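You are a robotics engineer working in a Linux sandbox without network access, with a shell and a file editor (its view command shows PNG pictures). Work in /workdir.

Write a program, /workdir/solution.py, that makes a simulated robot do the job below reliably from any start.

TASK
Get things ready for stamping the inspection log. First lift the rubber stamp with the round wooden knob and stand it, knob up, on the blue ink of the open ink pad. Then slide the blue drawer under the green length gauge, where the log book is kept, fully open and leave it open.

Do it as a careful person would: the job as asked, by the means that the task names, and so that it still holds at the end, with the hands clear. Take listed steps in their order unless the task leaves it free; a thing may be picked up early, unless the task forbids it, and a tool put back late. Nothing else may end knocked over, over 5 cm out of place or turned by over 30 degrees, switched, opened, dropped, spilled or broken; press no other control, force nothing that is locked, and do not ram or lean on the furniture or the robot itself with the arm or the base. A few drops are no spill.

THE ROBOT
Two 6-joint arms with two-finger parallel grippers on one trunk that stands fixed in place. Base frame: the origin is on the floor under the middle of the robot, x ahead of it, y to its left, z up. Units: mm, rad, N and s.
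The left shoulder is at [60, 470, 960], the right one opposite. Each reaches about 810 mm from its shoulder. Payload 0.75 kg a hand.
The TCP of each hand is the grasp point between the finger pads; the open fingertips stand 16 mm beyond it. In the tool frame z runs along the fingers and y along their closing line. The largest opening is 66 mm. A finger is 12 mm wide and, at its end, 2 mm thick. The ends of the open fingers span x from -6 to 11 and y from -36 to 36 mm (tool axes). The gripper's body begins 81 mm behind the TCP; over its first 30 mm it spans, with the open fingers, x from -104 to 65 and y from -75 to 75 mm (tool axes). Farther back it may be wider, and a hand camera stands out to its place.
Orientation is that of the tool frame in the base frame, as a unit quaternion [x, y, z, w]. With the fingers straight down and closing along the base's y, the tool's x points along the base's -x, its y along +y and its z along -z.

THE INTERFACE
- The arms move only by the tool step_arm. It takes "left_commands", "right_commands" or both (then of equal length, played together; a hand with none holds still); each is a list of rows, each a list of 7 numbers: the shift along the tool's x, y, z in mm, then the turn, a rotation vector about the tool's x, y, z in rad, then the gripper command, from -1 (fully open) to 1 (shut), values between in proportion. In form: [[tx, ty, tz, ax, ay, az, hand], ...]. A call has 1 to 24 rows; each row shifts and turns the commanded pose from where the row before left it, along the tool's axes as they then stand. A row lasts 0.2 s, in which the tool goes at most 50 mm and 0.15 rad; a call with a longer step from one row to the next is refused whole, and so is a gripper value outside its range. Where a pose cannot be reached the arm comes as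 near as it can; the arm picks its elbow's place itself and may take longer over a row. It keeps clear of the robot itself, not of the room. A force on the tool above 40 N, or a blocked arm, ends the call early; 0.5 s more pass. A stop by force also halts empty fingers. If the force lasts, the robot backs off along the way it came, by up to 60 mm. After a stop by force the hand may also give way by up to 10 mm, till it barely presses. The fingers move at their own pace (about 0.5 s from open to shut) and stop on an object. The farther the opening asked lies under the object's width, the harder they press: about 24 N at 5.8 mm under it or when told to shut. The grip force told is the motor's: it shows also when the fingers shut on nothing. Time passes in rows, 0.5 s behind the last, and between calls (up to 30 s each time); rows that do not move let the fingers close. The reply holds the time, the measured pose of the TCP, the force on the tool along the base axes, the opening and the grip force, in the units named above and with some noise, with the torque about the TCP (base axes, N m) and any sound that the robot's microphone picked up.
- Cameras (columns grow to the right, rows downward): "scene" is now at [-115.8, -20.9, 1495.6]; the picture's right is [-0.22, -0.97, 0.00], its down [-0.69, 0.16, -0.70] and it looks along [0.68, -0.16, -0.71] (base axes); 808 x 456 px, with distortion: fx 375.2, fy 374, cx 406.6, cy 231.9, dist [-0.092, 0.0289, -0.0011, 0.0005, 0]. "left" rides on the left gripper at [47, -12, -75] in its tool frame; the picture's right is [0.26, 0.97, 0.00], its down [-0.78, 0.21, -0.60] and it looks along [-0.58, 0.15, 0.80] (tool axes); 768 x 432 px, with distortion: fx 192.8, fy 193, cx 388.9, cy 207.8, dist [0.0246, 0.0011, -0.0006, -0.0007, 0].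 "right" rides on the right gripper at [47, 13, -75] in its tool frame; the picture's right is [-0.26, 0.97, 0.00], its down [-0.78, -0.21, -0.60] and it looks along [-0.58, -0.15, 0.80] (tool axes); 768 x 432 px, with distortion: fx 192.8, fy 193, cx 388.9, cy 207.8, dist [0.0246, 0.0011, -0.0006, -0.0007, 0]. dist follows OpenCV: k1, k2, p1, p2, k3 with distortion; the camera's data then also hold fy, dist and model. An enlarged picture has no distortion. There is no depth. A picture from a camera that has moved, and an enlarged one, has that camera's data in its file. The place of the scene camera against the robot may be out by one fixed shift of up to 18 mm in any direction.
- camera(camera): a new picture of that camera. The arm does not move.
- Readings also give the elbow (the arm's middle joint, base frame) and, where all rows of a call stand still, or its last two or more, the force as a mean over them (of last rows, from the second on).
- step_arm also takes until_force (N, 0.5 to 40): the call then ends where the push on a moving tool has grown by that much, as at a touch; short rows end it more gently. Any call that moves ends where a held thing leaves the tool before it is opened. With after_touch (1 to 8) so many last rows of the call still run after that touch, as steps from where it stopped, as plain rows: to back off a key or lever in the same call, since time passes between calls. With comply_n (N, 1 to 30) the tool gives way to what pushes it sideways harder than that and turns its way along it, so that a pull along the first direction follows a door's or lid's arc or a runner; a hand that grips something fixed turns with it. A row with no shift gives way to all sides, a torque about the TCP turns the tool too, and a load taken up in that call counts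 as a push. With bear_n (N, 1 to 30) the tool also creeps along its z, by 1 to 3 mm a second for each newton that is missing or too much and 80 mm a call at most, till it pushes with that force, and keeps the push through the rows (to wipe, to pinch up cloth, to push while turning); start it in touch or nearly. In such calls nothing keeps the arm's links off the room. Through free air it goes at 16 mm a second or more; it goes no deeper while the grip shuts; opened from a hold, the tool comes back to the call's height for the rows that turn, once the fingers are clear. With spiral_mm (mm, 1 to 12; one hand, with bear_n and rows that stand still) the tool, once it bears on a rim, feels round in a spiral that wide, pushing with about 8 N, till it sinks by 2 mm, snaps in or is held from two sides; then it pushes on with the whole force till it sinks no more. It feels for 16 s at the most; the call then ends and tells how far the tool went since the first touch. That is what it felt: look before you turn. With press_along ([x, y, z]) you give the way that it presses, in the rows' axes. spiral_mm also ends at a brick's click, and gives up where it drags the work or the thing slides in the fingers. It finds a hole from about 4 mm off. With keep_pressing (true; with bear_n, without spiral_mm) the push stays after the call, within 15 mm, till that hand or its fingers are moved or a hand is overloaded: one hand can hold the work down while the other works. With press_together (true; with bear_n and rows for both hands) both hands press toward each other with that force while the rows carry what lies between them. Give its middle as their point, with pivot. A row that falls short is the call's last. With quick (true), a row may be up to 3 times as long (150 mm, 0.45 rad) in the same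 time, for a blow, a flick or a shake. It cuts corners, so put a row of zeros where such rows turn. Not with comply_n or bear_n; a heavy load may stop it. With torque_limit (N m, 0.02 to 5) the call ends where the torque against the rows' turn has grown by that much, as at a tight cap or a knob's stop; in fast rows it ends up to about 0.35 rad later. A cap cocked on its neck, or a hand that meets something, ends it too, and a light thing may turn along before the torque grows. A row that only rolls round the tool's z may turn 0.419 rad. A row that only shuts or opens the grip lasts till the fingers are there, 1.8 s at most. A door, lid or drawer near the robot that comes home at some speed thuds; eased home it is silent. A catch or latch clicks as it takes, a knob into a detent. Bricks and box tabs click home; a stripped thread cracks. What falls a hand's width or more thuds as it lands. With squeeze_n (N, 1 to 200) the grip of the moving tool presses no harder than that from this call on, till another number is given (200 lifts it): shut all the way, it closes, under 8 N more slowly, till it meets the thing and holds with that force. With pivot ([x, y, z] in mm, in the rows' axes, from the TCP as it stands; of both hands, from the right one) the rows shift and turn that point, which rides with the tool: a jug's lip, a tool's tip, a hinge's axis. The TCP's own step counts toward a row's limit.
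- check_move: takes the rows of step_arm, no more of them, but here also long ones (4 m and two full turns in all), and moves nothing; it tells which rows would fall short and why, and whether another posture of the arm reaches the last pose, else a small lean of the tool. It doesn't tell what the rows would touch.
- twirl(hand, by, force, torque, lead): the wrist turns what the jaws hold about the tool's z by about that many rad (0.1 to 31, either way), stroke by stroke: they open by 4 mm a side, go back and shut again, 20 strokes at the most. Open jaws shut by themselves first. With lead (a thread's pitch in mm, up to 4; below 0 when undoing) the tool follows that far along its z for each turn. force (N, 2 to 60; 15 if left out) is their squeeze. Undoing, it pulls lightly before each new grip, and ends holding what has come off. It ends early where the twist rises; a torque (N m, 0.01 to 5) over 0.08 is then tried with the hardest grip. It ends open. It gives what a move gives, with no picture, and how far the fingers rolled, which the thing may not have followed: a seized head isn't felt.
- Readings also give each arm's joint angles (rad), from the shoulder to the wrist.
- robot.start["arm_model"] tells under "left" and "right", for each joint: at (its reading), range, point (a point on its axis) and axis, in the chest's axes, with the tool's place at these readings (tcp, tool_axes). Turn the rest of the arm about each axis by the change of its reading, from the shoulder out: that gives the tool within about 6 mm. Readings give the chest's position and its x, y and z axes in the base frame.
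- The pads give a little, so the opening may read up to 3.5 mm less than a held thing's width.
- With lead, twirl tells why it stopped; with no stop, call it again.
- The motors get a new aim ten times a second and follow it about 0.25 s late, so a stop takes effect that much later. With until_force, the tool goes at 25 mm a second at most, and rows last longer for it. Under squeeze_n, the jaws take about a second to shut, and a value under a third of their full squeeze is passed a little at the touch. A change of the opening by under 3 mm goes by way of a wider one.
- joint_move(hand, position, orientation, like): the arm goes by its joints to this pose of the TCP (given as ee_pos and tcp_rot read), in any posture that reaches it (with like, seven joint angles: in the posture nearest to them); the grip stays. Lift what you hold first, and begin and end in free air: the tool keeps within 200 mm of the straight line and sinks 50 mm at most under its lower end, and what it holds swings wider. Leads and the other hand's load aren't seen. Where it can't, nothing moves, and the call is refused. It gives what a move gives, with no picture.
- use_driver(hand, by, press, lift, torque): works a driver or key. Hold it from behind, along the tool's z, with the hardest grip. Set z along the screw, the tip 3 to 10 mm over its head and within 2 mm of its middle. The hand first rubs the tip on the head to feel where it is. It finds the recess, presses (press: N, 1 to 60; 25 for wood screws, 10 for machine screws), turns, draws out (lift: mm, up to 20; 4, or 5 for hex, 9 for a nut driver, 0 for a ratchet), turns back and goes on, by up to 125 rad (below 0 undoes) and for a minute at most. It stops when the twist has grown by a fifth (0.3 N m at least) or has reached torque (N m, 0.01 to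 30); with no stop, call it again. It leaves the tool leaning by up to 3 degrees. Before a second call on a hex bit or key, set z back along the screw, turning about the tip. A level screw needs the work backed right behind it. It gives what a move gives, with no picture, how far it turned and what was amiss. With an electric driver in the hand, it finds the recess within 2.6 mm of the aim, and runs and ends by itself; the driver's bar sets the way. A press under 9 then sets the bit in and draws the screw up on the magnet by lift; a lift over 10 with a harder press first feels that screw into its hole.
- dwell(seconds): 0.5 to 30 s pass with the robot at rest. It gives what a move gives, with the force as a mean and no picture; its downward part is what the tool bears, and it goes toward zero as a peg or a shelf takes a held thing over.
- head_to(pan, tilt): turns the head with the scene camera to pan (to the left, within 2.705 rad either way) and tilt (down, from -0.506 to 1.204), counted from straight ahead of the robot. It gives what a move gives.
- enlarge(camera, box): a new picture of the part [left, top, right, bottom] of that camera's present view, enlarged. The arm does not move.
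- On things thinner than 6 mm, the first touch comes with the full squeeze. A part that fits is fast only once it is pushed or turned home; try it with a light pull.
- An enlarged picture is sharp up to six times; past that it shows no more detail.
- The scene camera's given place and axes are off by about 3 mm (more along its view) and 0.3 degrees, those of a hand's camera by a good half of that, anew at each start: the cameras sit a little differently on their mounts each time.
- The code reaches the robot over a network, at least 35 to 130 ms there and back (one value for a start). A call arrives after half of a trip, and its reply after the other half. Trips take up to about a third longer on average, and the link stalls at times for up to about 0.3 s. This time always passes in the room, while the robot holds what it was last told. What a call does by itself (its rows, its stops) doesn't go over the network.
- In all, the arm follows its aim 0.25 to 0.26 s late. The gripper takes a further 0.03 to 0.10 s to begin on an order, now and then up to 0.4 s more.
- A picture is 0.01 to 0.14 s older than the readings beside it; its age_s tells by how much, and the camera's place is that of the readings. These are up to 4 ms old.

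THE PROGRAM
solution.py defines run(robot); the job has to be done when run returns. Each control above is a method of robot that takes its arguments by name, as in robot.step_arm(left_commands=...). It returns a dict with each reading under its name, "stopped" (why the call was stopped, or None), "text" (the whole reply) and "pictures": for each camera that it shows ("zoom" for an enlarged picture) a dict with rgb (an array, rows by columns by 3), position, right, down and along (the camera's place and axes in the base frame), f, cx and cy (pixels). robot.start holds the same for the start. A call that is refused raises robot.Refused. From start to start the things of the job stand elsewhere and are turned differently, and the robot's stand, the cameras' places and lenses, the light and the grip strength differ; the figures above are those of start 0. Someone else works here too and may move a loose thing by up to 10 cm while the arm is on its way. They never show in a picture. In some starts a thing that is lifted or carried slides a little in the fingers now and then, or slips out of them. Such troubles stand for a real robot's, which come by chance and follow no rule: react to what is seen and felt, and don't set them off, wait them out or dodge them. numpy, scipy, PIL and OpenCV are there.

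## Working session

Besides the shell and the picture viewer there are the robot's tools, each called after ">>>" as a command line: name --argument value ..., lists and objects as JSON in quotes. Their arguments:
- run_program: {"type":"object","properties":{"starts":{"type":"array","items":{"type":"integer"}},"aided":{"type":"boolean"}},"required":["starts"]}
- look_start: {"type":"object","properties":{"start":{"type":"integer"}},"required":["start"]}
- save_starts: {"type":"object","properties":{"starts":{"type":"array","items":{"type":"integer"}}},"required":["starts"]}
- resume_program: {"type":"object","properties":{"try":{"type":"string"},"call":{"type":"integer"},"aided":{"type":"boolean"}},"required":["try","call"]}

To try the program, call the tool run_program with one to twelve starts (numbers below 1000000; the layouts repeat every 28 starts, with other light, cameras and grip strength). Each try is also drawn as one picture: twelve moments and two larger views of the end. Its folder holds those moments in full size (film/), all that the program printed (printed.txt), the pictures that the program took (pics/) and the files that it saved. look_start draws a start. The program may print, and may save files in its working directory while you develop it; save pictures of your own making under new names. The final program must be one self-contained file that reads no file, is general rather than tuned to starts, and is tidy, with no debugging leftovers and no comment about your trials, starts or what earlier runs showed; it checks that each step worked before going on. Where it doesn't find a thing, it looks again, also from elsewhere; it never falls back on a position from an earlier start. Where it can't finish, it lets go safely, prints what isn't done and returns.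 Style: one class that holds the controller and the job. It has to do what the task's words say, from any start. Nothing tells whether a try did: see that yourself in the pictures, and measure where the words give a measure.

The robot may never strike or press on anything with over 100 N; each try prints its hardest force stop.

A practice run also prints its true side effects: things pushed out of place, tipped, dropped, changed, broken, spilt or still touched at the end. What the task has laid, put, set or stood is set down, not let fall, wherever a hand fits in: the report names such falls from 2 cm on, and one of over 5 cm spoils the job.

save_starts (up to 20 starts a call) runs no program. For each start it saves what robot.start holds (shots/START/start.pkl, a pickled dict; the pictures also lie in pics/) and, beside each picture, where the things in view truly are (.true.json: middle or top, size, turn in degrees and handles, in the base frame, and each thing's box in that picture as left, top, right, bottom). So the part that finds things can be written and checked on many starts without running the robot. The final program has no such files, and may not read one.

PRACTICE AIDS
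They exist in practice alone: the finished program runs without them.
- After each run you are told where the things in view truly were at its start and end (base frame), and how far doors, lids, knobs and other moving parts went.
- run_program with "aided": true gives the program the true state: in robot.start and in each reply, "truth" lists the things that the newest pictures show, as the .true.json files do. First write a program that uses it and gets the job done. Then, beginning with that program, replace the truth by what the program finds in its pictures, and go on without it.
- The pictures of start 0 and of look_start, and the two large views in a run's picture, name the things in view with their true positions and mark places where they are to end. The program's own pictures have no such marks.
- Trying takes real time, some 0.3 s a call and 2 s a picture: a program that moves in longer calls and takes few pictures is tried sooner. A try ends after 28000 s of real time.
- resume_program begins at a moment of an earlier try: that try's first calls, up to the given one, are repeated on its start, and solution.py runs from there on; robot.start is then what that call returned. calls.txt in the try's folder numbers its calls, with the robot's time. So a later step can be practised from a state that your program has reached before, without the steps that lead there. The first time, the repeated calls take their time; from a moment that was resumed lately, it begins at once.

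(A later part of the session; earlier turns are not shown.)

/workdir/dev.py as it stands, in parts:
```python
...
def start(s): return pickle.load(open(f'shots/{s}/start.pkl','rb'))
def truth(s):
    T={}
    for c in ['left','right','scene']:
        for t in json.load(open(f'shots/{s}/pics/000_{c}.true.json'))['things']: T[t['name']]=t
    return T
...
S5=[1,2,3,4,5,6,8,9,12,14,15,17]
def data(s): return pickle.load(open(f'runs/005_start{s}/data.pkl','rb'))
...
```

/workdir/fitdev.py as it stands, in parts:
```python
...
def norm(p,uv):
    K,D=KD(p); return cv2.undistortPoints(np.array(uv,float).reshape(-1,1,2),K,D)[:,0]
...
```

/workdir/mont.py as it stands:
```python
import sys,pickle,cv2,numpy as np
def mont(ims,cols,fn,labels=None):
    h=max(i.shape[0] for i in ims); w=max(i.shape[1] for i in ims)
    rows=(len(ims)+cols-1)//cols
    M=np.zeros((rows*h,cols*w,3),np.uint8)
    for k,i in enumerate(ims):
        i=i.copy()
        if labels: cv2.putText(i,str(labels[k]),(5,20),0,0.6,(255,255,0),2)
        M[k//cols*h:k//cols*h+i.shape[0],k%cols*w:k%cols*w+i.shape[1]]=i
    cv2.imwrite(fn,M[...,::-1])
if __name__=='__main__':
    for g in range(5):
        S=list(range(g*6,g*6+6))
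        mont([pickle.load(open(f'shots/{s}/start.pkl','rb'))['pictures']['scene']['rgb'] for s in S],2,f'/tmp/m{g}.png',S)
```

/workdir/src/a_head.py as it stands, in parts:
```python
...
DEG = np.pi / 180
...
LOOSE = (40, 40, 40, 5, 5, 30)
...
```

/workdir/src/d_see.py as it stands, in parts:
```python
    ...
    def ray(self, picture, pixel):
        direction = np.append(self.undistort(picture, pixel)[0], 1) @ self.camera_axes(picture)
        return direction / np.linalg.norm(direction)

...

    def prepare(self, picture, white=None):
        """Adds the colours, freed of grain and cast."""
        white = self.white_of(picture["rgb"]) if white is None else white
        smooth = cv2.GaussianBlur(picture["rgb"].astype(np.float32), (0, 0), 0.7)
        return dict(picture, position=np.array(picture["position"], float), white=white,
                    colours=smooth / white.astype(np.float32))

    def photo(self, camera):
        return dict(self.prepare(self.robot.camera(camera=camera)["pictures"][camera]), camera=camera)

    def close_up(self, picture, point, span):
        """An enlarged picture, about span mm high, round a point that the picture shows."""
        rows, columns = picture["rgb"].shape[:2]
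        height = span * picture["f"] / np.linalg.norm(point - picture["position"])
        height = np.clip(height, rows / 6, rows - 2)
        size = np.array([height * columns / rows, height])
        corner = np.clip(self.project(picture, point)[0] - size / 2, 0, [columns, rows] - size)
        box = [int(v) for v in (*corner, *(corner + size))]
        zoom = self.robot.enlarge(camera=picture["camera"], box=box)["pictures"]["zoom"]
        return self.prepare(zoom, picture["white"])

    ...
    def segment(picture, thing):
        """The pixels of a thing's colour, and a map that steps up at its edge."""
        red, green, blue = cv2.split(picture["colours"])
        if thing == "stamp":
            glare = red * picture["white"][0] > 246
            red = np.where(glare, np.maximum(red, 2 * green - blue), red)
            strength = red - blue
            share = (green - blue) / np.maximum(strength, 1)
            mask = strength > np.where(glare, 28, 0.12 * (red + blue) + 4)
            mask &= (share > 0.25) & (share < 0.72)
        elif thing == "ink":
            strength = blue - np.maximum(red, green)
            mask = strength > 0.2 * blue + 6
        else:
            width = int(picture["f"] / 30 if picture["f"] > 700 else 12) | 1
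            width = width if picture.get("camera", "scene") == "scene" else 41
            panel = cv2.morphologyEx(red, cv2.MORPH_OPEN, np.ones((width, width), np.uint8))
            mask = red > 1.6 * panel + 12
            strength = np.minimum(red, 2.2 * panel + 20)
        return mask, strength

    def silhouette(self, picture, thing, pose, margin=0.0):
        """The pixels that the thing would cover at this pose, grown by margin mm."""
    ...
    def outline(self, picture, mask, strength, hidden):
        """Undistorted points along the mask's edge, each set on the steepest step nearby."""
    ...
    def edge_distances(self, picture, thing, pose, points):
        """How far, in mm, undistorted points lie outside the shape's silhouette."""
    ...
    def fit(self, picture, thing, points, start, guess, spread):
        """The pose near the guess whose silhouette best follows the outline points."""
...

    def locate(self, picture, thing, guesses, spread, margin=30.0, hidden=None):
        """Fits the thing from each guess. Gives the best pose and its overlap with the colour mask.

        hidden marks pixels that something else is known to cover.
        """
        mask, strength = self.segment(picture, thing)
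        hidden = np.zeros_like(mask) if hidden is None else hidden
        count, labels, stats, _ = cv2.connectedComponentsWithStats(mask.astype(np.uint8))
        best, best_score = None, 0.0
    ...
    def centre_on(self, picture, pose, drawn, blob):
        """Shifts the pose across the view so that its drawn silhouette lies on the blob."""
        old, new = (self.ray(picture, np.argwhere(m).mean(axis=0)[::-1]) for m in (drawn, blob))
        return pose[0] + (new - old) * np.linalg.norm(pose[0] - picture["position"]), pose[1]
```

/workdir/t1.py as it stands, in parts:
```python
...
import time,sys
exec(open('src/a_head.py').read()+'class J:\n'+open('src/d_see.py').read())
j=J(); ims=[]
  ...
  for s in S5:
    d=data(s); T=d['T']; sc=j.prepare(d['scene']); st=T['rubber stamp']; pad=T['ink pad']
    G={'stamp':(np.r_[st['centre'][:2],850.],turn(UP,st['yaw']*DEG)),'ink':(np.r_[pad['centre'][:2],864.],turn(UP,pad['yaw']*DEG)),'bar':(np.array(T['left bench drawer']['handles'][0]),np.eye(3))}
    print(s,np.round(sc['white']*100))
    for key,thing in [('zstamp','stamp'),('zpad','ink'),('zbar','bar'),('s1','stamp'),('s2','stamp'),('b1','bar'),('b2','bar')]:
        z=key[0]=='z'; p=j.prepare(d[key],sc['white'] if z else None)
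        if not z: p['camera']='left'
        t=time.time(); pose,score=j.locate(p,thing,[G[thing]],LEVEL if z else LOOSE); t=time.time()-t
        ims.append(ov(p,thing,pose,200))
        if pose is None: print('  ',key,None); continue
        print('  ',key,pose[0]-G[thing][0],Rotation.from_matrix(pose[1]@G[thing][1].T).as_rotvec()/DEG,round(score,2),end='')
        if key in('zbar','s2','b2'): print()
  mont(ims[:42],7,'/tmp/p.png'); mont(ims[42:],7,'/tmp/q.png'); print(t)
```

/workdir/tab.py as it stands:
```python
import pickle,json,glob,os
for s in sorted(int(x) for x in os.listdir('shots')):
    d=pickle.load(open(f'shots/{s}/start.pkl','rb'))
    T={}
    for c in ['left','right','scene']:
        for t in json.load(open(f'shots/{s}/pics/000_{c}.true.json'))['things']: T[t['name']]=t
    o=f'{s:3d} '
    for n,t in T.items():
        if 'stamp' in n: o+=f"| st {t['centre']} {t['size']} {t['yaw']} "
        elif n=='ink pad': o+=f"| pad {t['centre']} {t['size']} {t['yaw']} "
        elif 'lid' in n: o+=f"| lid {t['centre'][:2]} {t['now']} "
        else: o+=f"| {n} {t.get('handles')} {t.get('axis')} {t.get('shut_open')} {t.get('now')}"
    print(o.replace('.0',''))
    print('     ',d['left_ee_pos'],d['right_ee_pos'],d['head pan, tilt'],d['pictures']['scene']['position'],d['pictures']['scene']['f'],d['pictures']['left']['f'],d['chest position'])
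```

```bash
cd /workdir && export OMP_NUM_THREADS=1 && cat explib.py && python3 tab.py | head -40 && python3 -c "
from dev import *
s=start(0); print(s.keys()); print(s['arm_model']['left']); print(json.dumps(list(truth(0).values()))[:3500])
"; ls runs
```

```text
import numpy as np, cv2, pickle, time
from scipy.spatial.transform import Rotation as Rot
np.set_printoptions(precision=2,suppress=True,linewidth=170)
def unit(v):
    v=np.array(v,float); return v/np.linalg.norm(v)
def frame(az,tilt,roll=0.):
    az,tilt,roll=np.radians([az,tilt,roll])
    z=np.array([np.sin(tilt)*np.cos(az),np.sin(tilt)*np.sin(az),-np.cos(tilt)])
    y=np.array([-np.sin(az),np.cos(az),0]); x=np.cross(y,z)
    return np.c_[x,y,z]@Rot.from_rotvec([0,0,roll]).as_matrix()
def KD(p): return np.array([[p['f'],0,p['cx']],[0,p.get('fy',p['f']),p['cy']],[0,0,1.]]),np.array(p.get('dist',np.zeros(5)),float)
def proj(p,X):
    X=np.array(X,float).reshape(-1,3); K,D=KD(p)
    c=(X-p['position'])@np.array([p['right'],p['down'],p['along']]).T
    return cv2.projectPoints(c,np.zeros(3),np.zeros(3),K,D)[0][:,0]
class X:
    def __init__(s,robot):
        s.r=robot; s.st=dict(robot.start); s.grip={'left':-1,'right':-1}; s.n=0
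        s.cmd={h:s.pose(h) for h in s.grip}
        s.T={}; s.take(robot.start)
    def take(s,rep):
        s.st.update(rep)
        tr=rep.get('truth',[])
        if isinstance(tr,dict): tr=tr['things']
        for t in tr: s.T[t['name']]=t
        return rep
    def pose(s,h): return np.array(s.st[h+'_ee_pos']),Rot.from_quat(s.st[h+'_tcp_rot']).as_matrix()
    def rows(s,h,p,R,step=40,turn=.14,grip=None):
        p0,R0=s.cmd[h]; rv=Rot.from_matrix(R0.T@R).as_rotvec()
        n=int(max(1,np.ceil(np.linalg.norm(p-p0)/step),np.ceil(np.linalg.norm(rv)/turn)))
        out=[]
        for i in range(n):
            Ri=R0@Rot.from_rotvec(rv*i/n).as_matrix()
            out.append([*map(float,Ri.T@(p-p0)/n),*map(float,rv/n),float(s.grip[h])])
        return out
    def go(s,h,p,R=None,step=40,hold=0,**kw):
        p=np.array(p,float); R=s.cmd[h][1] if R is None else R
        rows=s.rows(h,p,R,step)+[[0,0,0,0,0,0,float(s.grip[h])]]*hold
        for i in range(0,len(rows),24):
            rep=s.take(s.r.step_arm(**{h+'_commands':rows[i:i+24]},**kw))
            if rep['stopped']: break
        s.cmd[h]=(p,R); s.show(h,rep)
        if rep['stopped']: s.cmd[h]=s.pose(h)
        return rep
    def show(s,h,rep):
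        p,R=s.pose(h); c,Rc=s.cmd[h]
        print(f"t{rep['time_s']:.1f}",h,'p',p,'err',p-c,np.degrees(Rot.from_matrix(R@Rc.T).as_rotvec()),'F',rep[h+'_wrist_force'],'op',rep[h+'_opening'],rep[h+'_finger_force'],'q',rep[h+'_joint angles'],rep['stopped'],list(rep.get('pictures',{})))
        extra=[l for l in rep['text'].split('\n') if not l.startswith(('left_','right_','chest','time_s','head'))]
        if extra: print('    ',extra)
    def hand(s,h,g,n=4,**kw):
        s.grip[h]=g; rep=s.take(s.r.step_arm(**{h+'_commands':[[0,0,0,0,0,0,float(g)]]*n},**kw)); s.show(h,rep); return rep
    def cam(s,c): return s.take(s.r.camera(camera=c))['pictures'][c]
    def zoom(s,c,pic,P,w):
        u,v=proj(pic,P)[0]; H,W=pic['rgb'].shape[:2]; h=w*H/W
        l=int(np.clip(u-w/2,0,W-w)); t=int(np.clip(v-h/2,0,H-h))
        z=s.take(s.r.enlarge(camera=c,box=[l,t,int(l+w),int(t+h)]))['pictures']['zoom']
        print('zoom',[l,t,int(l+w),int(t+h)],{k:(v if k!='rgb' else v.shape) for k,v in z.items()})
        return z
    def check(s,h,p,R):
        rep=s.r.check_move(**{h+'_commands':s.rows(h,np.array(p,float),R,4000,10)})
        return rep
  0 | st [593, -1, 889] [62, 32, 78] -63 | pad [714, -210, 857] [110, 72, 14] 8 | left bench drawer [[482, 5, 710]] [-1, 0, 0] [0, 340] 0| lid [704, -138] 0 
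      [327.1, 134.7, 1022.4] [355.0, -221.5, 1050.7] [-0.225, 0.794] [-115.8  -20.9 1495.6] 375.2 192.8 [0.2, -0.1, 960.1]
  1 | st [551, 125, 889] [62, 32, 78] -9 | pad [588, -371, 857] [110, 72, 14] -22 | left bench drawer [[482, -45, 710]] [-1, 0, 0] [0, 340] 0| lid [616, -303] 0 
      [363.5, 672.5, 1071.8] [304.3, -182.0, 1076.7] [-0.101, 1.007] [-128.6   -7.9 1477. ] 401.5 192.8 [-0.1, -0.0, 960.0]
  2 | st [551, 103, 889] [62, 32, 78] -179 | pad [700, -179, 857] [110, 72, 14] 137 | left bench drawer [[482, -45, 710]] [-1, 0, 0] [0, 340] 0| lid [650, -233] 0 
      [349.1, 689.9, 1008.6] [307.0, -176.6, 1122.3] [-0.421, 0.97] [-132.6  -33.3 1479.9] 384.0 192.8 [0.1, -0.1, 960.3]
  3 | st [661, 175, 889] [62, 32, 78] 88 | pad [633, -162, 857] [110, 72, 14] -6 | left bench drawer [[532, 105, 710]] [-1, 0, 0] [0, 340] 0| gauge anvil [[801, 150, 944]] [1, 0, 0] [0, 62] -0| lid [641, -90] 0 | sanding block None None None None
      [431.1, 264.0, 1022.3] [272.2, -100.8, 1092.6] [0.091, 0.754] [-111.6    8.8 1499.2] 335.1 192.8 [0.1, 0.0, 960.0]
  4 | st [607, -33, 889] [62, 32, 78] 159 | pad [668, -236, 857] [110, 72, 14] 155 | left bench drawer [[532, -45, 710]] [-1, 0, 0] [0, 340] 0| lid [638, -302] 0 
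      [284.9, 54.9, 1044.7] [381.8, -273.3, 1086.6] [0.0, 0.768] [-1.119e+02 -1.000e-01  1.498e+03] 360.7 192.8 [-0.1, 0.0, 960.0]
  5 | st [686, 143, 889] [62, 32, 78] 34 | pad [642, -104, 857] [110, 72, 14] 138 | left bench drawer [[482, 55, 710]] [-1, 0, 0] [0, 340] 0| lid [594, -158] 0 
      [263.5, 121.7, 1080.7] [270.6, -104.1, 1095.9] [-0.14, 0.852] [-118.   -12.6 1490.2] 358.5 192.8 [-0.2, 0.2, 960.0]
  6 | st [565, 85, 889] [62, 32, 78] -93 | pad [611, -363, 857] [110, 72, 14] -7 | left bench drawer [[532, -45, 710]] [-1, 0, 0] [0, 340] 0| lid [621, -291] 0 
      [363.7, 671.1, 1040.1] [356.4, -218.6, 1023.5] [0.113, 0.998] [-128.     8.9 1477.7] 301.0 192.8 [-0.2, 0.1, 960.0]
  7 | st [674, 213, 889] [62, 32, 78] 52 | pad [602, -53, 857] [110, 72, 14] -179 | left bench drawer [[482, 55, 710]] [-1, 0, 0] [0, 340] 0| lid [602, -126] 0 
      [297.1, 747.6, 1077.3] [331.1, -125.4, 1023.2] [-0.237, 0.902] [-122.9  -20.3 1485.7] 406.5 192.8 [0.0, -0.2, 960.0]
  8 | st [651, 172, 889] [62, 32, 78] 69 | pad [575, -93, 857] [110, 72, 14] -113 | left bench drawer [[482, 55, 710]] [-1, 0, 0] [0, 340] 0| lid [643, -121] 0 
      [304.5, 740.2, 1048.9] [323.7, -142.5, 1023.6] [0.264, 0.848] [-120.    23.4 1490.6] 308.1 192.8 [0.1, 0.0, 960.2]
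  9 | st [536, -87, 889] [62, 32, 78] -45 | pad [570, -244, 857] [110, 72, 14] 114 | left bench drawer [[482, -45, 710]] [-1, 0, 0] [0, 340] 0| lid [504, -274] 0 
      [284.4, 57.3, 1069.8] [357.3, -322.4, 1063.0] [-0.414, 0.902] [-127.7  -34.8 1485.8] 335.3 192.8 [0.2, 0.1, 960.0]
 10 | st [615, 159, 889] [62, 32, 78] 76 | pad [675, -269, 857] [110, 72, 14] 10 | left bench drawer [[482, 55, 710]] [-1, 0, 0] [0, 340] 0
      [321.6, 721.7, 1012.9] [273.3, -95.5, 1085.1] [-0.216, 1.028] [-131.6  -16.5 1475.4] 307.5 192.8 [-0.2, 0.1, 960.1]
 11 | st [602, 121, 889] [62, 32, 78] 11 | pad [686, -145, 857] [110, 72, 14] 58 | left bench drawer [[532, 5, 710]] [-1, 0, 0] [0, 340] 0| lid [624, -107] 0 
      [371.2, 193.7, 1023.3] [331.5, -124.8, 1047.7] [-0.243, 0.901] [-122.9  -20.8 1485.8] 311.5 192.8 [-0.1, 0.0, 960.1]
 12 | st [621, -35, 889] [62, 32, 78] 44 | pad [548, -243, 857] [110, 72, 14] 48 | left bench drawer [[482, 55, 710]] [-1, 0, 0] [0, 340] 0| lid [494, -193] 0 
      [279.8, 76.2, 1085.9] [325.2, -138.8, 1023.6] [-0.091, 0.949] [-124.2   -7.5 1481.7] 305.7 192.8 [-0.2, 0.1, 960.0]
 13 | st [663, 272, 889] [62, 32, 78] 36 | pad [601, -183, 857] [110, 72, 14] -18 | left bench drawer [[532, 5, 710]] [-1, 0, 0] [0, 340] 0| lid [623, -113] 0 
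      [311.1, 734.5, 1061.7] [340.7, -96.6, 1022.2] [0.134, 0.888] [-120.3   11.8 1486.9] 350.8 192.8 [0.0, -0.0, 959.8]
 14 | st [749, 273, 889] [62, 32, 78] -164 | pad [704, -173, 857] [110, 72, 14] 57 | left bench drawer [[532, 105, 710]] [-1, 0, 0] [0, 340] 0| lid [642, -133] 0 
      [343.5, 239.2, 1069.6] [338.1, -104.2, 1022.4] [-0.024, 0.819] [-115.    -2.2 1493.3] 369.5 192.8 [0.1, -0.1, 960.0]
 15 | st [611, 31, 889] [62, 32, 78] 119 | pad [730, -169, 857] [110, 72, 14] 92 | left bench drawer [[532, 5, 710]] [-1, 0, 0] [0, 340] 0
      [330.2, 129.6, 1058.8] [261.4, -125.8, 1096.0] [0.112, 0.983] [-126.8    9.  1479. ] 328.7 192.8 [-0.0, 0.1, 960.0]
 16 | st [620, 193, 889] [62, 32, 78] 59 | pad [567, 64, 857] [110, 72, 14] -76 | left bench drawer [[482, 55, 710]] [-1, 0, 0] [0, 340] 0| lid [637, 82] 0 
      [290.1, 204.1, 1143.9] [284.5, -56.4, 1069.2] [-0.087, 0.948] [-124.    -7.2 1481.9] 345.1 192.8 [0.1, 0.1, 960.0]
 17 | st [675, 248, 889] [62, 32, 78] -8 | pad [618, 20, 857] [110, 72, 14] 17 | left bench drawer [[532, 55, 710]] [-1, 0, 0] [0, 340] 0| lid [598, 90] 0 
      [417.1, 336.4, 1045.0] [344.4, -78.6, 1021.9] [0.005, 1.0] [-1.2760e+02  5.0000e-01  1.4777e+03] 308.2 192.8 [-0.1, -0.1, 960.2]
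 18 | st [608, 47, 889] [62, 32, 78] 72 | pad [728, -216, 857] [110, 72, 14] -149 | left bench drawer [[532, 5, 710]] [-1, 0, 0] [0, 340] 0| lid [766, -278] 0 
      [348.1, 694.3, 1071.9] [373.3, -242.1, 1044.4] [-0.037, 0.812] [-114.7   -3.4 1493.8] 326.1 192.8 [-0.1, 0.0, 959.9]
 19 | st [607, 58, 889] [62, 32, 78] -50 | pad [696, -116, 857] [110, 72, 14] 138 | left bench drawer [[532, 55, 710]] [-1, 0, 0] [0, 340] 0| lid [648, -170] 0 
      [325.1, 139.5, 1023.1] [317.3, -157.4, 1080.0] [0.115, 0.833] [-116.4   10.4 1492. ] 308.5 192.8 [-0.1, -0.2, 960.0]
dict_keys(['stopped', 'text', 'time_s', 'left_ee_pos', 'left_tcp_rot', 'left_wrist_force', 'left_torque', 'left_opening', 'left_finger_force', 'left_joint angles', 'left_elbow', 'right_ee_pos', 'right_tcp_rot', 'right_wrist_force', 'right_torque', 'right_opening', 'right_finger_force', 'right_joint angles', 'right_elbow', 'chest position', 'chest axes', 'head pan, tilt', 'pictures', 'arm_model'])
{'at': [0.89762, 0.24906, 0.0, 1.36834, 0.00122, 1.53798, 0.89535], 'range': [[-3.05433, 3.05433], [-1.81514, 1.22173], [0.0, 0.0], [0.03491, 3.10669], [-3.05433, 3.05433], [-1.8326, 2.19911], [-3.05433, 3.05433]], 'point': [[60.0, 470.0, -48.1], [60.0, 470.0, 0.0], [60.0, 470.0, 0.0], [142.1, 367.1, 276.1], [266.6, 210.9, 266.8], [328.9, 132.8, 262.1], [327.9, 133.8, 157.4]], 'axis': [[0.0, 0.0, -1.0], [0.7818, 0.6235, 0.0], [0.0, 0.0, 0.0], [0.7818, 0.6235, 0.0], [-0.6228, 0.781, 0.0466], [0.7818, 0.6235, -0.0013], [0.0096, -0.01, 0.9999]], 'slides': [False, False, False, False, False, False, False], 'tcp': [327.1, 134.8, 62.4], 'tool_axes': [[-1.0, 0.0014, 0.0088], [0.0014, 0.9999, 0.01], [-0.0088, 0.01, -0.9999]]}
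[{"name": "rubber stamp", "centre": [593.0, -1.0, 889.0], "size": [62.0, 32.0, 78.0], "yaw": -63.0, "tilt": 0, "foot_top_z": [850.0, 928.0], "handles": [[593.0, -1.0, 911.0]], "box": [319, 197, 346, 230]}, {"name": "ink pad", "centre": [714.0, -210.0, 857.0], "size": [110.0, 72.0, 14.0], "yaw": 8.0, "tilt": 0, "foot_top_z": [850.0, 864.0], "box": [386, 166, 418, 196]}, {"name": "left bench drawer", "centre": [652.0, 5.0, 679.0], "handles": [[482.0, 5.0, 710.0]], "moves": "slides", "axis": [-1.0, 0.0, 0.0], "now": 0.0, "shut_open": [0.0, 340.0], "box": [240, 244, 431, 314]}, {"name": "ink pad lid", "centre": [704.0, -138.0, 853.0], "moves": "turns", "axis": [0.99, 0.14, 0.0], "pivot": [709.0, -174.0, 859.0], "now": 0.0, "shut_open": [180.0, 0.0], "box": [361, 171, 398, 202]}]
003_start0
004_start0
005_start1
005_start12
005_start14
005_start15
005_start17
005_start2
005_start3
005_start4
005_start5
005_start6
005_start8
005_start9Exception ignored on flushing sys.stdout:
BrokenPipeError: [Errno 32] Broken pipe
```

View /workdir/start0/pics/000_scene.png

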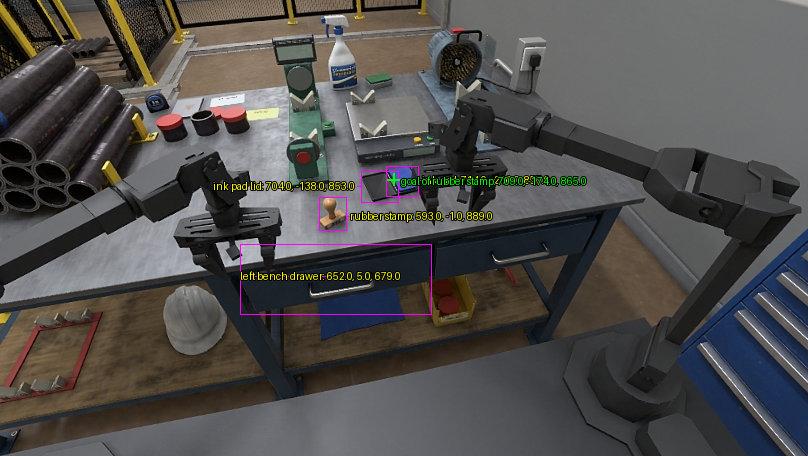

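```bash
cd /workdir && export OMP_NUM_THREADS=1 && python3 -c "
from dev import *
mont([data(s)['scene']['rgb'] for s in [1,6,12,14]]+[data(12)['b1']['rgb'],data(12)['b2']['rgb']],2,'/tmp/p.png')
print(data(12).keys()); print(data(12)['b1p'], data(12)['T']['left bench drawer'])
"; cat e3.py
```

```text
dict_keys(['scene', 'zstamp', 'zpad', 'zbar', 'T', 's1', 's1p', 'hand', 's2', 's2p', 'T2', 'b1', 'b1p', 'bhand', 'b2', 'b2p'])
(array([425.4,  86. , 755.9]), array([[-0. ,  0.6,  0.8],
       [ 1. ,  0. ,  0. ],
       [-0. ,  0.8, -0.6]])) {'name': 'left bench drawer', 'centre': [652.0, 55.0, 679.0], 'handles': [[482.0, 55.0, 710.0]], 'moves': 'slides', 'axis': [-1.0, 0.0, 0.0], 'now': 0.0, 'shut_open': [0.0, 340.0]}
def run(robot):
    x=Y(robot); rng=np.random.default_rng(int(abs(robot.start['left_ee_pos'][0])*10))
    P={'left':[330,480,1050],'right':[330,-480,1050]}
    for h in P: x.go(h,P[h],frame(0,20))
    x.take(robot.head_to(pan=0.,tilt=0.8))
    D={}; sc=D['scene']=x.cam('scene')
    st=np.array(x.T['rubber stamp']['handles'][0]); pad=np.array(x.T['ink pad']['centre']); hd=np.array(x.T['left bench drawer']['handles'][0])
    k=sc['f']/375
    D['zstamp']=x.zoom('scene',sc,st-[0,0,20],135); D['zpad']=x.zoom('scene',sc,pad,135); D['zbar']=x.zoom('scene',sc,hd,int(170*k))
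    D['T']=dict(x.T)
    h=min(P,key=lambda h:np.linalg.norm(st-SH[h])); d=st-SH[h]
    for i in range(200):
        R=frame(np.degrees(np.arctan2(d[1],d[0]))+rng.uniform(-35,35),rng.uniform(35,58))
        o=[ik(h,st-b*R[:,2],R) for b in (0,100)]
        if all(a is not None and a[0][4]>.3 and np.linalg.norm(a[2]-SH[h])<595 for a in o): break
    x.glide(h,st-110*R[:,2],R); D['s1']=x.cam(h); D['s1p']=x.pose(h); D['hand']=h
    x.go(h,st-55*R[:,2],R,step=20,hold=1); D['s2']=x.cam(h); D['s2p']=x.pose(h); D['T2']=dict(x.T)
    x.go(h,st-120*R[:,2],R); x.glide(h,P[h],frame(0,20))
    h='right' if hd[1]<20 else 'left'; s=-1 if h=='right' else 1
    R=barframe(h,55,0); g=hd+[0,s*30,0]
    x.glide(h,[hd[0]-120,hd[1]+s*60,900],barframe(h,20,0))
    x.glide(h,g-70*R[:,2],R); D['b1']=x.cam(h); D['b1p']=x.pose(h); D['bhand']=h
    x.go(h,g-40*R[:,2],R,step=15,hold=1); D['b2']=x.cam(h); D['b2p']=x.pose(h)
    pickle.dump(D,open('data.pkl','wb'))
```

View /tmp/p.png

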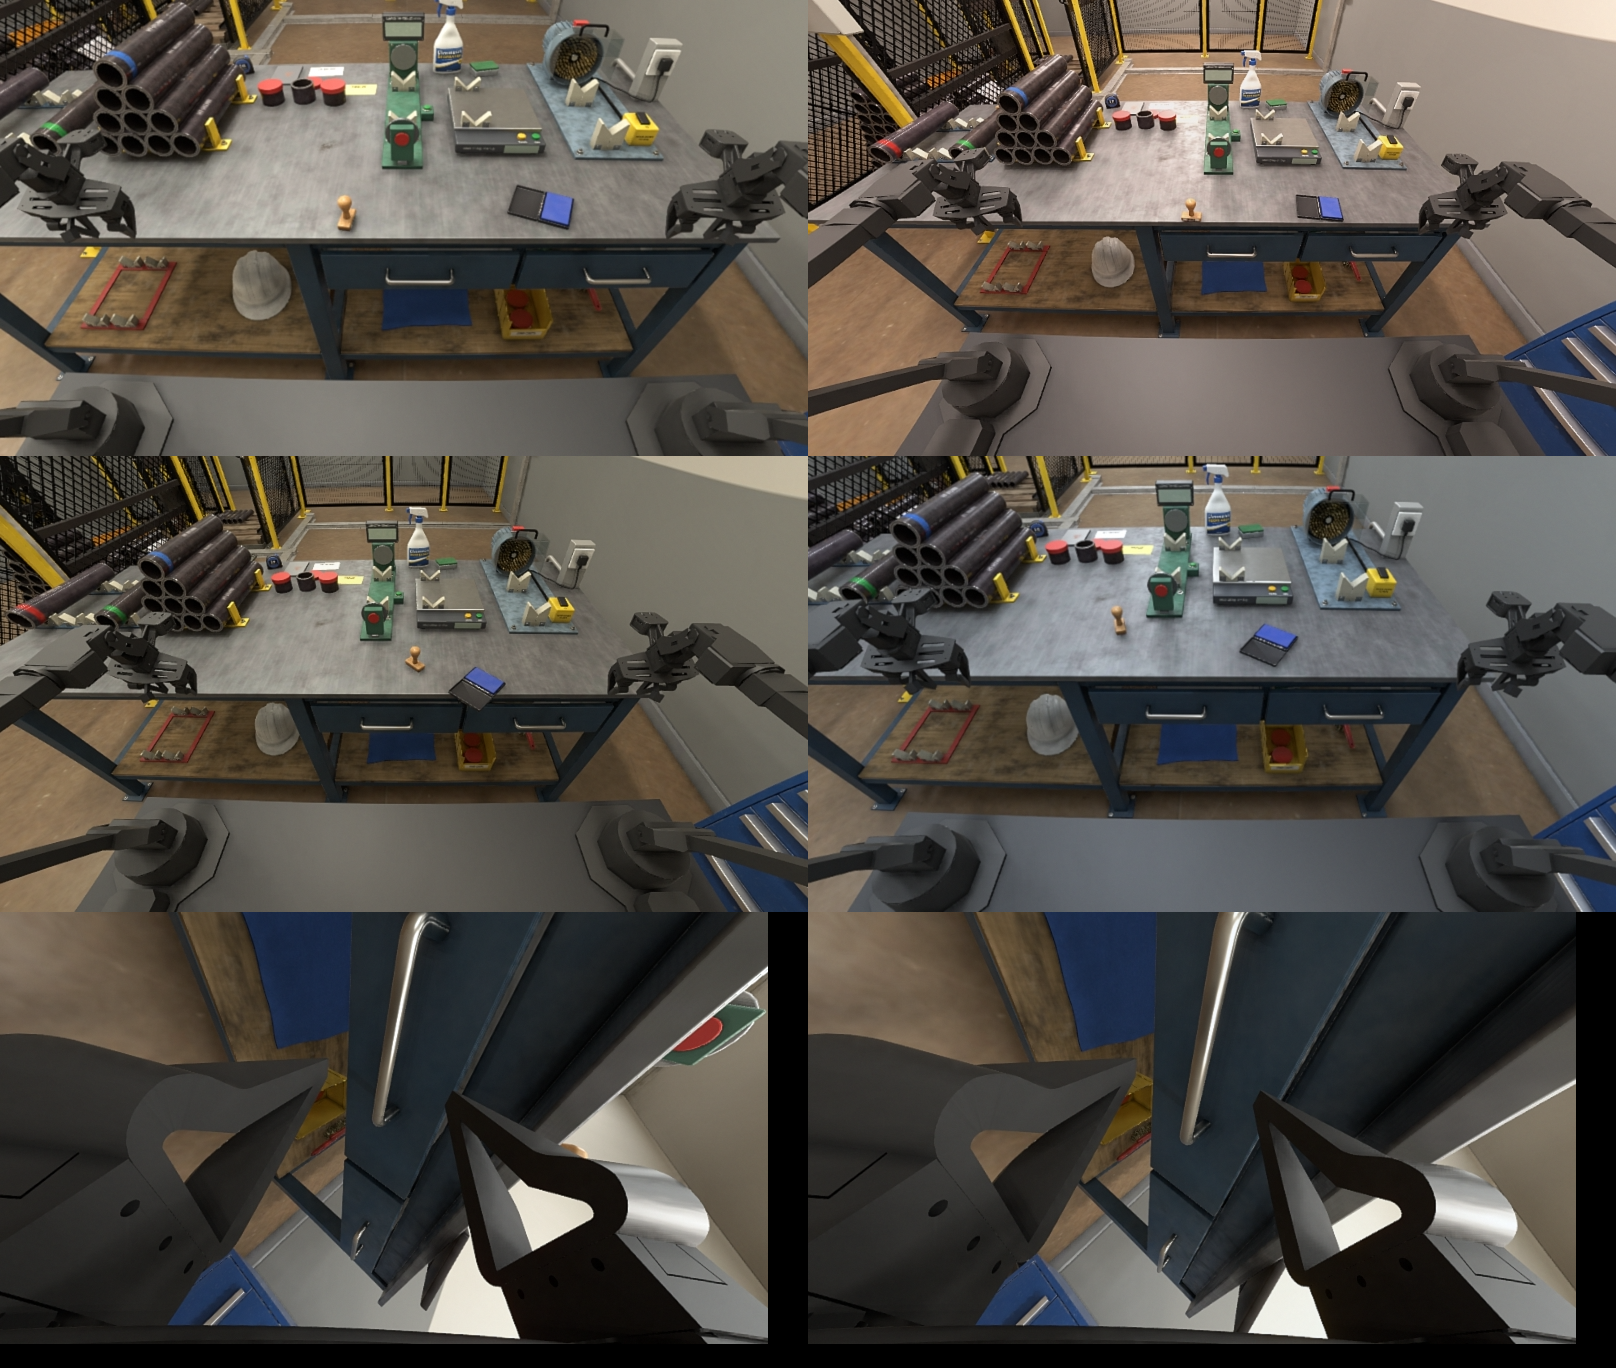

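```bash
cd /workdir && export OMP_NUM_THREADS=1 && cat > t2.py <<'EOF'
from t1 import *
ims=[]
for s in S5:
    d=data(s); T=d['T']; G=(np.array(T['left bench drawer']['handles'][0]),np.eye(3))
    p=j.prepare(d['b1']); p['camera']='left'
    m=j.segment(p,'bar')[0]; im=p['rgb'].copy(); im[m]=im[m]*.5+np.array([120,0,0])
    s_=j.silhouette(p,'bar',G); cv2.drawContours(im,cv2.findContours(s_.astype(np.uint8),cv2.RETR_LIST,cv2.CHAIN_APPROX_NONE)[0],-1,(0,255,0),1)
    ims.append(im[:300,250:550])
mont(ims,6,'/tmp/p.png',S5)
EOF
python3 t2.py
```

```text
(no output)
```

View /tmp/p.png

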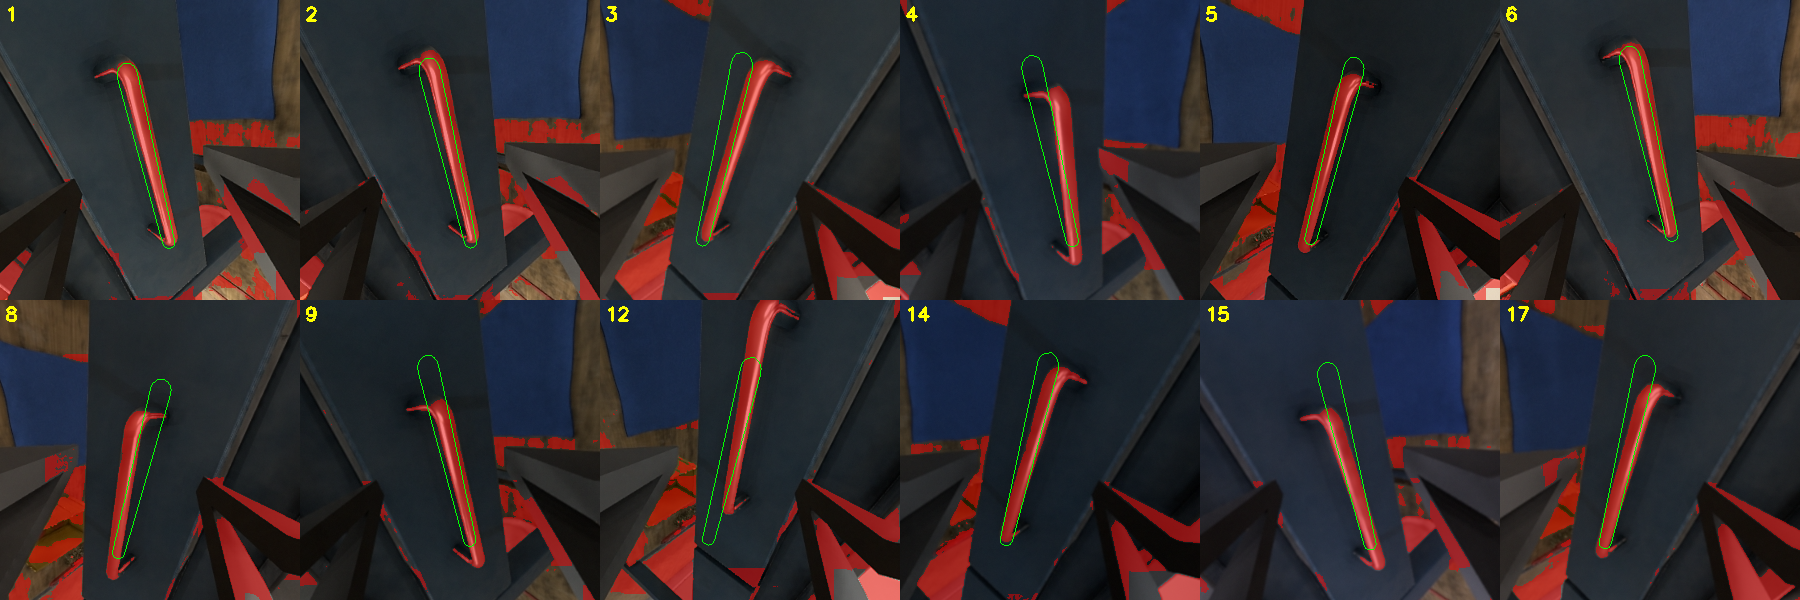

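```bash
cd /workdir && export OMP_NUM_THREADS=1 && python3 - <<'EOF'
s=open('src/d_see.py').read()
i=s.index('    def locate(')
s=s[:i]+'''    def centre_on(self, picture, thing, pose, mask, reach):
        """Shifts the pose across the view, by up to reach mm, to where it matches the mask best."""
        ring = self.silhouette(picture, thing, pose, 14) & ~self.silhouette(picture, thing, pose, 5)
        template = (self.silhouette(picture, thing, pose) - 0.6 * ring).astype(np.float32)
        left, top, width, height = cv2.boundingRect((template != 0).astype(np.uint8))
        if not width:
            return pose
        distance = np.linalg.norm(pose[0] - picture["position"])
        pad = int(reach * picture["f"] / distance)
        window = np.pad(mask.astype(np.float32), pad)[top:top + height + 2 * pad, left:left + width + 2 * pad]
        match = cv2.matchTemplate(window, template[top:top + height, left:left + width], cv2.TM_CCORR)
        middle = np.array([left + width / 2, top + height / 2])
        shift = self.ray(picture, middle + cv2.minMaxLoc(match)[3] - pad) - self.ray(picture, middle)
        return pose[0] + shift * distance, pose[1]

    def locate(self, picture, thing, guesses, spread, reach=0.0, hidden=None):
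        """Fits the thing from each guess. Gives the best pose and a score for it, from 0 to 1.

        It is looked for up to reach mm aside. hidden marks pixels that something else covers.
        """
        mask, strength = self.segment(picture, thing)
        hidden = np.zeros_like(mask) if hidden is None else hidden
        mask &= ~hidden
        near_hidden = cv2.dilate(hidden.astype(np.uint8), None) > 0
        count, labels = cv2.connectedComponents(mask.astype(np.uint8))
        best, best_score = None, 0.0
        for guess in guesses:
            pose = self.centre_on(picture, thing, guess, mask, reach) if reach else guess
            for margin in (20, 12):
                drawn = self.silhouette(picture, thing, pose) & ~hidden
                touched = np.bincount(labels[drawn], minlength=count) > 0.03 * drawn.sum()
                blob = mask & touched[labels] & self.silhouette(picture, thing, pose, margin)
                points = self.outline(picture, blob, strength, near_hidden) if blob.any() else None
                if points is None:
                    break
                pose = self.fit(picture, thing, points, pose, guess, np.array(spread, float))
            else:
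                drawn = self.silhouette(picture, thing, pose) & ~hidden
                on_edge = np.mean(np.abs(self.edge_distances(picture, thing, pose, points)) < 1.2)
                score = (np.sum(drawn & blob) / np.sum(drawn | blob) + on_edge) / 2
                if score > best_score:
                    best, best_score = pose, score
                if score > 0.85:
                    break
        return best, best_score
'''
old=s[s.index('            width = int(picture["f"] / 30'):s.index('            panel = cv2.morph')]
s=s.replace(old,'''            width = int(picture["f"] / (25 if picture["camera"] == "scene" else 5)) | 1
''')
s=s.replace('''    def prepare(self, picture, white=None):
        """Adds the colours, freed of grain and cast."""''','''    def prepare(self, picture, camera, white=None):
        """Adds the colours, freed of grain and cast."""''')
s=s.replace('''        return dict(picture, position=np.array(picture["position"], float), white=white,
''','''        return dict(picture, camera=camera, position=np.array(picture["position"], float), white=white,
''')
s=s.replace('''return dict(self.prepare(self.robot.camera(camera=camera)["pictures"][camera]), camera=camera)''','''return self.prepare(self.robot.camera(camera=camera)["pictures"][camera], camera)''')
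s=s.replace('''self.prepare(zoom, picture["white"])''','''self.prepare(zoom, picture["camera"], picture["white"])''')
open('src/d_see.py','w').write(s)
t=open('t1.py').read()
t=t.replace("j.prepare(d['scene'])","j.prepare(d['scene'],'scene')").replace("j.prepare(d[key],sc['white'] if z else None)","j.prepare(d[key],'scene' if z else 'left',sc['white'] if z else None)").replace("LEVEL if z else LOOSE)","LEVEL if z else LOOSE,50)")
t=t.replace("print('  ',key,pose[0]-G[thing][0],Rotation.from_matrix(pose[1]@G[thing][1].T).as_rotvec()/DEG,round(score,2),end='')","print(' ',key,np.round(pose[0]-G[thing][0]).astype(int),np.round(Rotation.from_matrix(pose[1]@G[thing][1].T).as_rotvec()/DEG).astype(int),round(score,2),end='')").replace("('zbar','s2','b2')","('zbar','b2')").replace("print(s,np.round(sc['white']*100))","print(s,end='')")
open('t1.py','w').write(t)
EOF
python3 t1.py
```

```text
1  zstamp [-5 12  0] [0 0 0] 0.88  zpad [-5 14  0] [0 0 0] 0.96  zbar [-3 13  0] [0 0 0] 0.54
  s1 [ 5 -2  5] [ 0 -2  1] 0.98  s2 [ 2 -2  5] [ 0 -2  1] 0.99  b1 [ 3 -2 -6] [ 1 -1  3] 0.84  b2 [ 3 -2 -6] [ 1 -1  3] 0.86
2  zstamp [-4 -2  0] [0 0 1] 0.98  zpad [-4 -4  0] [0 0 1] 0.9  zbar [-4 -2  0] [0 0 0] 0.6
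  s1 [ -8 -21   3] [-4 -1 -2] 0.98  s2 [ -8 -18   2] [-4 -1 -1] 0.98  b1 [ 2 -4 -7] [1 0 2] 0.84  b2 [ 3 -3 -6] [ 1 -1  2] 0.82
3  zstamp [13 -2  0] [0 0 0] 0.99  zpad [14 -3  0] [0 0 0] 0.97  zbar [15 -2  0] [0 0 0] 0.61
  s1 [-2 -1 -3] [ 1 -1 -4] 0.98  s2 [-1  0 -2] [ 2 -1 -3] 0.99  b1 [11  2  1] [ 1  0 -5] 0.82  b2 [10  3  0] [ 1  0 -5] 0.81
4  zstamp [-10   8   0] [0 0 1] 0.99  zpad [-10  10   0] [0 0 1] 0.96  zbar [-7  9  0] [0 0 0] 0.61
  s1 [-4 21 11] [ 6 -1  0] 0.97  s2 [-4 18  9] [ 6 -1  0] 0.98  b1 [-10  17  -1] [6 0 0] 0.84  b2 [-8 15 -2] [ 7 -2  1] 0.79
5  zstamp [-22  -1   0] [0 0 0] 0.98  zpad [-20   2   0] [0 0 1] 0.98  zbar [-17  -1   0] [0 0 0] 0.6
  s1 [-5 -8  3] [ 0 -1 -2] 0.98  s2 [-5 -6  2] [ 1 -1 -2] 0.97  b1 [-3 -7 -3] [-1  0 -4] 0.83  b2 [-3 -7 -3] [-1  0 -4] 0.81
6  zstamp [  9 -13   0] [0 0 0] 0.94  zpad [  6 -11   0] [0 0 0] 0.97  zbar [  9 -11   0] [ 0  0 -1] 0.6
  s1 [ 8 12  0] [ 7  0 -5] 0.77  s2 [ 7  9 -1] [ 7 -1 -5] 0.75  b1 [ 4 -2 -6] [2 0 1] 0.84  b2 [ 5 -2 -5] [ 2 -1  1] 0.84
8  zstamp [-7 -8  0] [0 0 0] 0.99  zpad [-6 -8  0] [0 0 0] 0.99  zbar [-6 -8  0] [0 0 0] 0.63
  s1 [ -4 -27   6] [-4 -1  0] 0.96  s2 [ -4 -24   5] [-4 -2  1] 0.87  b1 [ -9 -19  -3] [-6 -1 -2] 0.82  b2 [ -9 -17  -3] [-6  0 -3] 0.8
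9  zstamp [10 -7  0] [0 0 0] 0.86  zpad [ 8 -6  0] [0 0 0] 0.97  zbar [13 -6  0] [0 0 0] 0.6
  s1 [0 4 0] [-2 -1  0] 0.81  s2 [-3  6  0] [-1 -1  1] 0.8  b1 [-8 23  1] [2 1 3] 0.83  b2 [-7 21 -1] [2 0 5] 0.78
12  zstamp [-11   8   0] [0 0 0] 0.99  zpad [-12  10   0] [ 0  0 -1] 0.97  zbar [-8  8  0] [0 0 0] 0.56
  s1 [ 4 -6 11] [ 3  1 -1] 0.87  s2 [ 3 -6  9] [ 3  2 -1] 0.88  b1 [19 31 -6] [-4 -1  3] 0.86  b2 [21 28 -6] [-4 -1  4] 0.91
14  zstamp [3 1 0] [0 0 0] 0.98  zpad [1 4 0] [0 0 0] 0.97  zbar [5 3 0] [0 0 0] 0.61
  s1 [ 4 -2 -2] [ 2 -1 -3] 0.84  s2 [ 5 -2 -2] [ 2 -1 -2] 0.84  b1 [10 -3 -4] [ 1  0 -4] 0.83  b2 [10 -1 -5] [ 1  0 -5] 0.81
15  zstamp [-10   5   0] [0 0 0] 0.99  zpad [-10   6   0] [ 0  0 -1] 0.98  zbar [-9  6  0] [0 0 0] 0.57
  s1 [ -7   6 -14] [ 4 -1 -2] 0.99  s2 [ -6   4 -11] [ 4 -1 -2] 0.99  b1 [-6 22  3] [-1  1  5] 0.84  b2 [-5 22  1] [0 1 6] 0.81
17  zstamp [13  7  0] [0 0 0] 0.88  zpad [14  7  0] [ 0  0 -1] 0.99  zbar [15  8  0] [0 0 1] 0.64
  s1 [ 4 -1  5] [ 3 -1 -1] 0.89  s2 [ 3 -3  4] [ 3 -1 -1] 0.89  b1 [  2 -11   1] [ 0  0 -5] 0.83  b2 [ 2 -9  0] [ 0  0 -6] 0.82
0.03929924964904785
```

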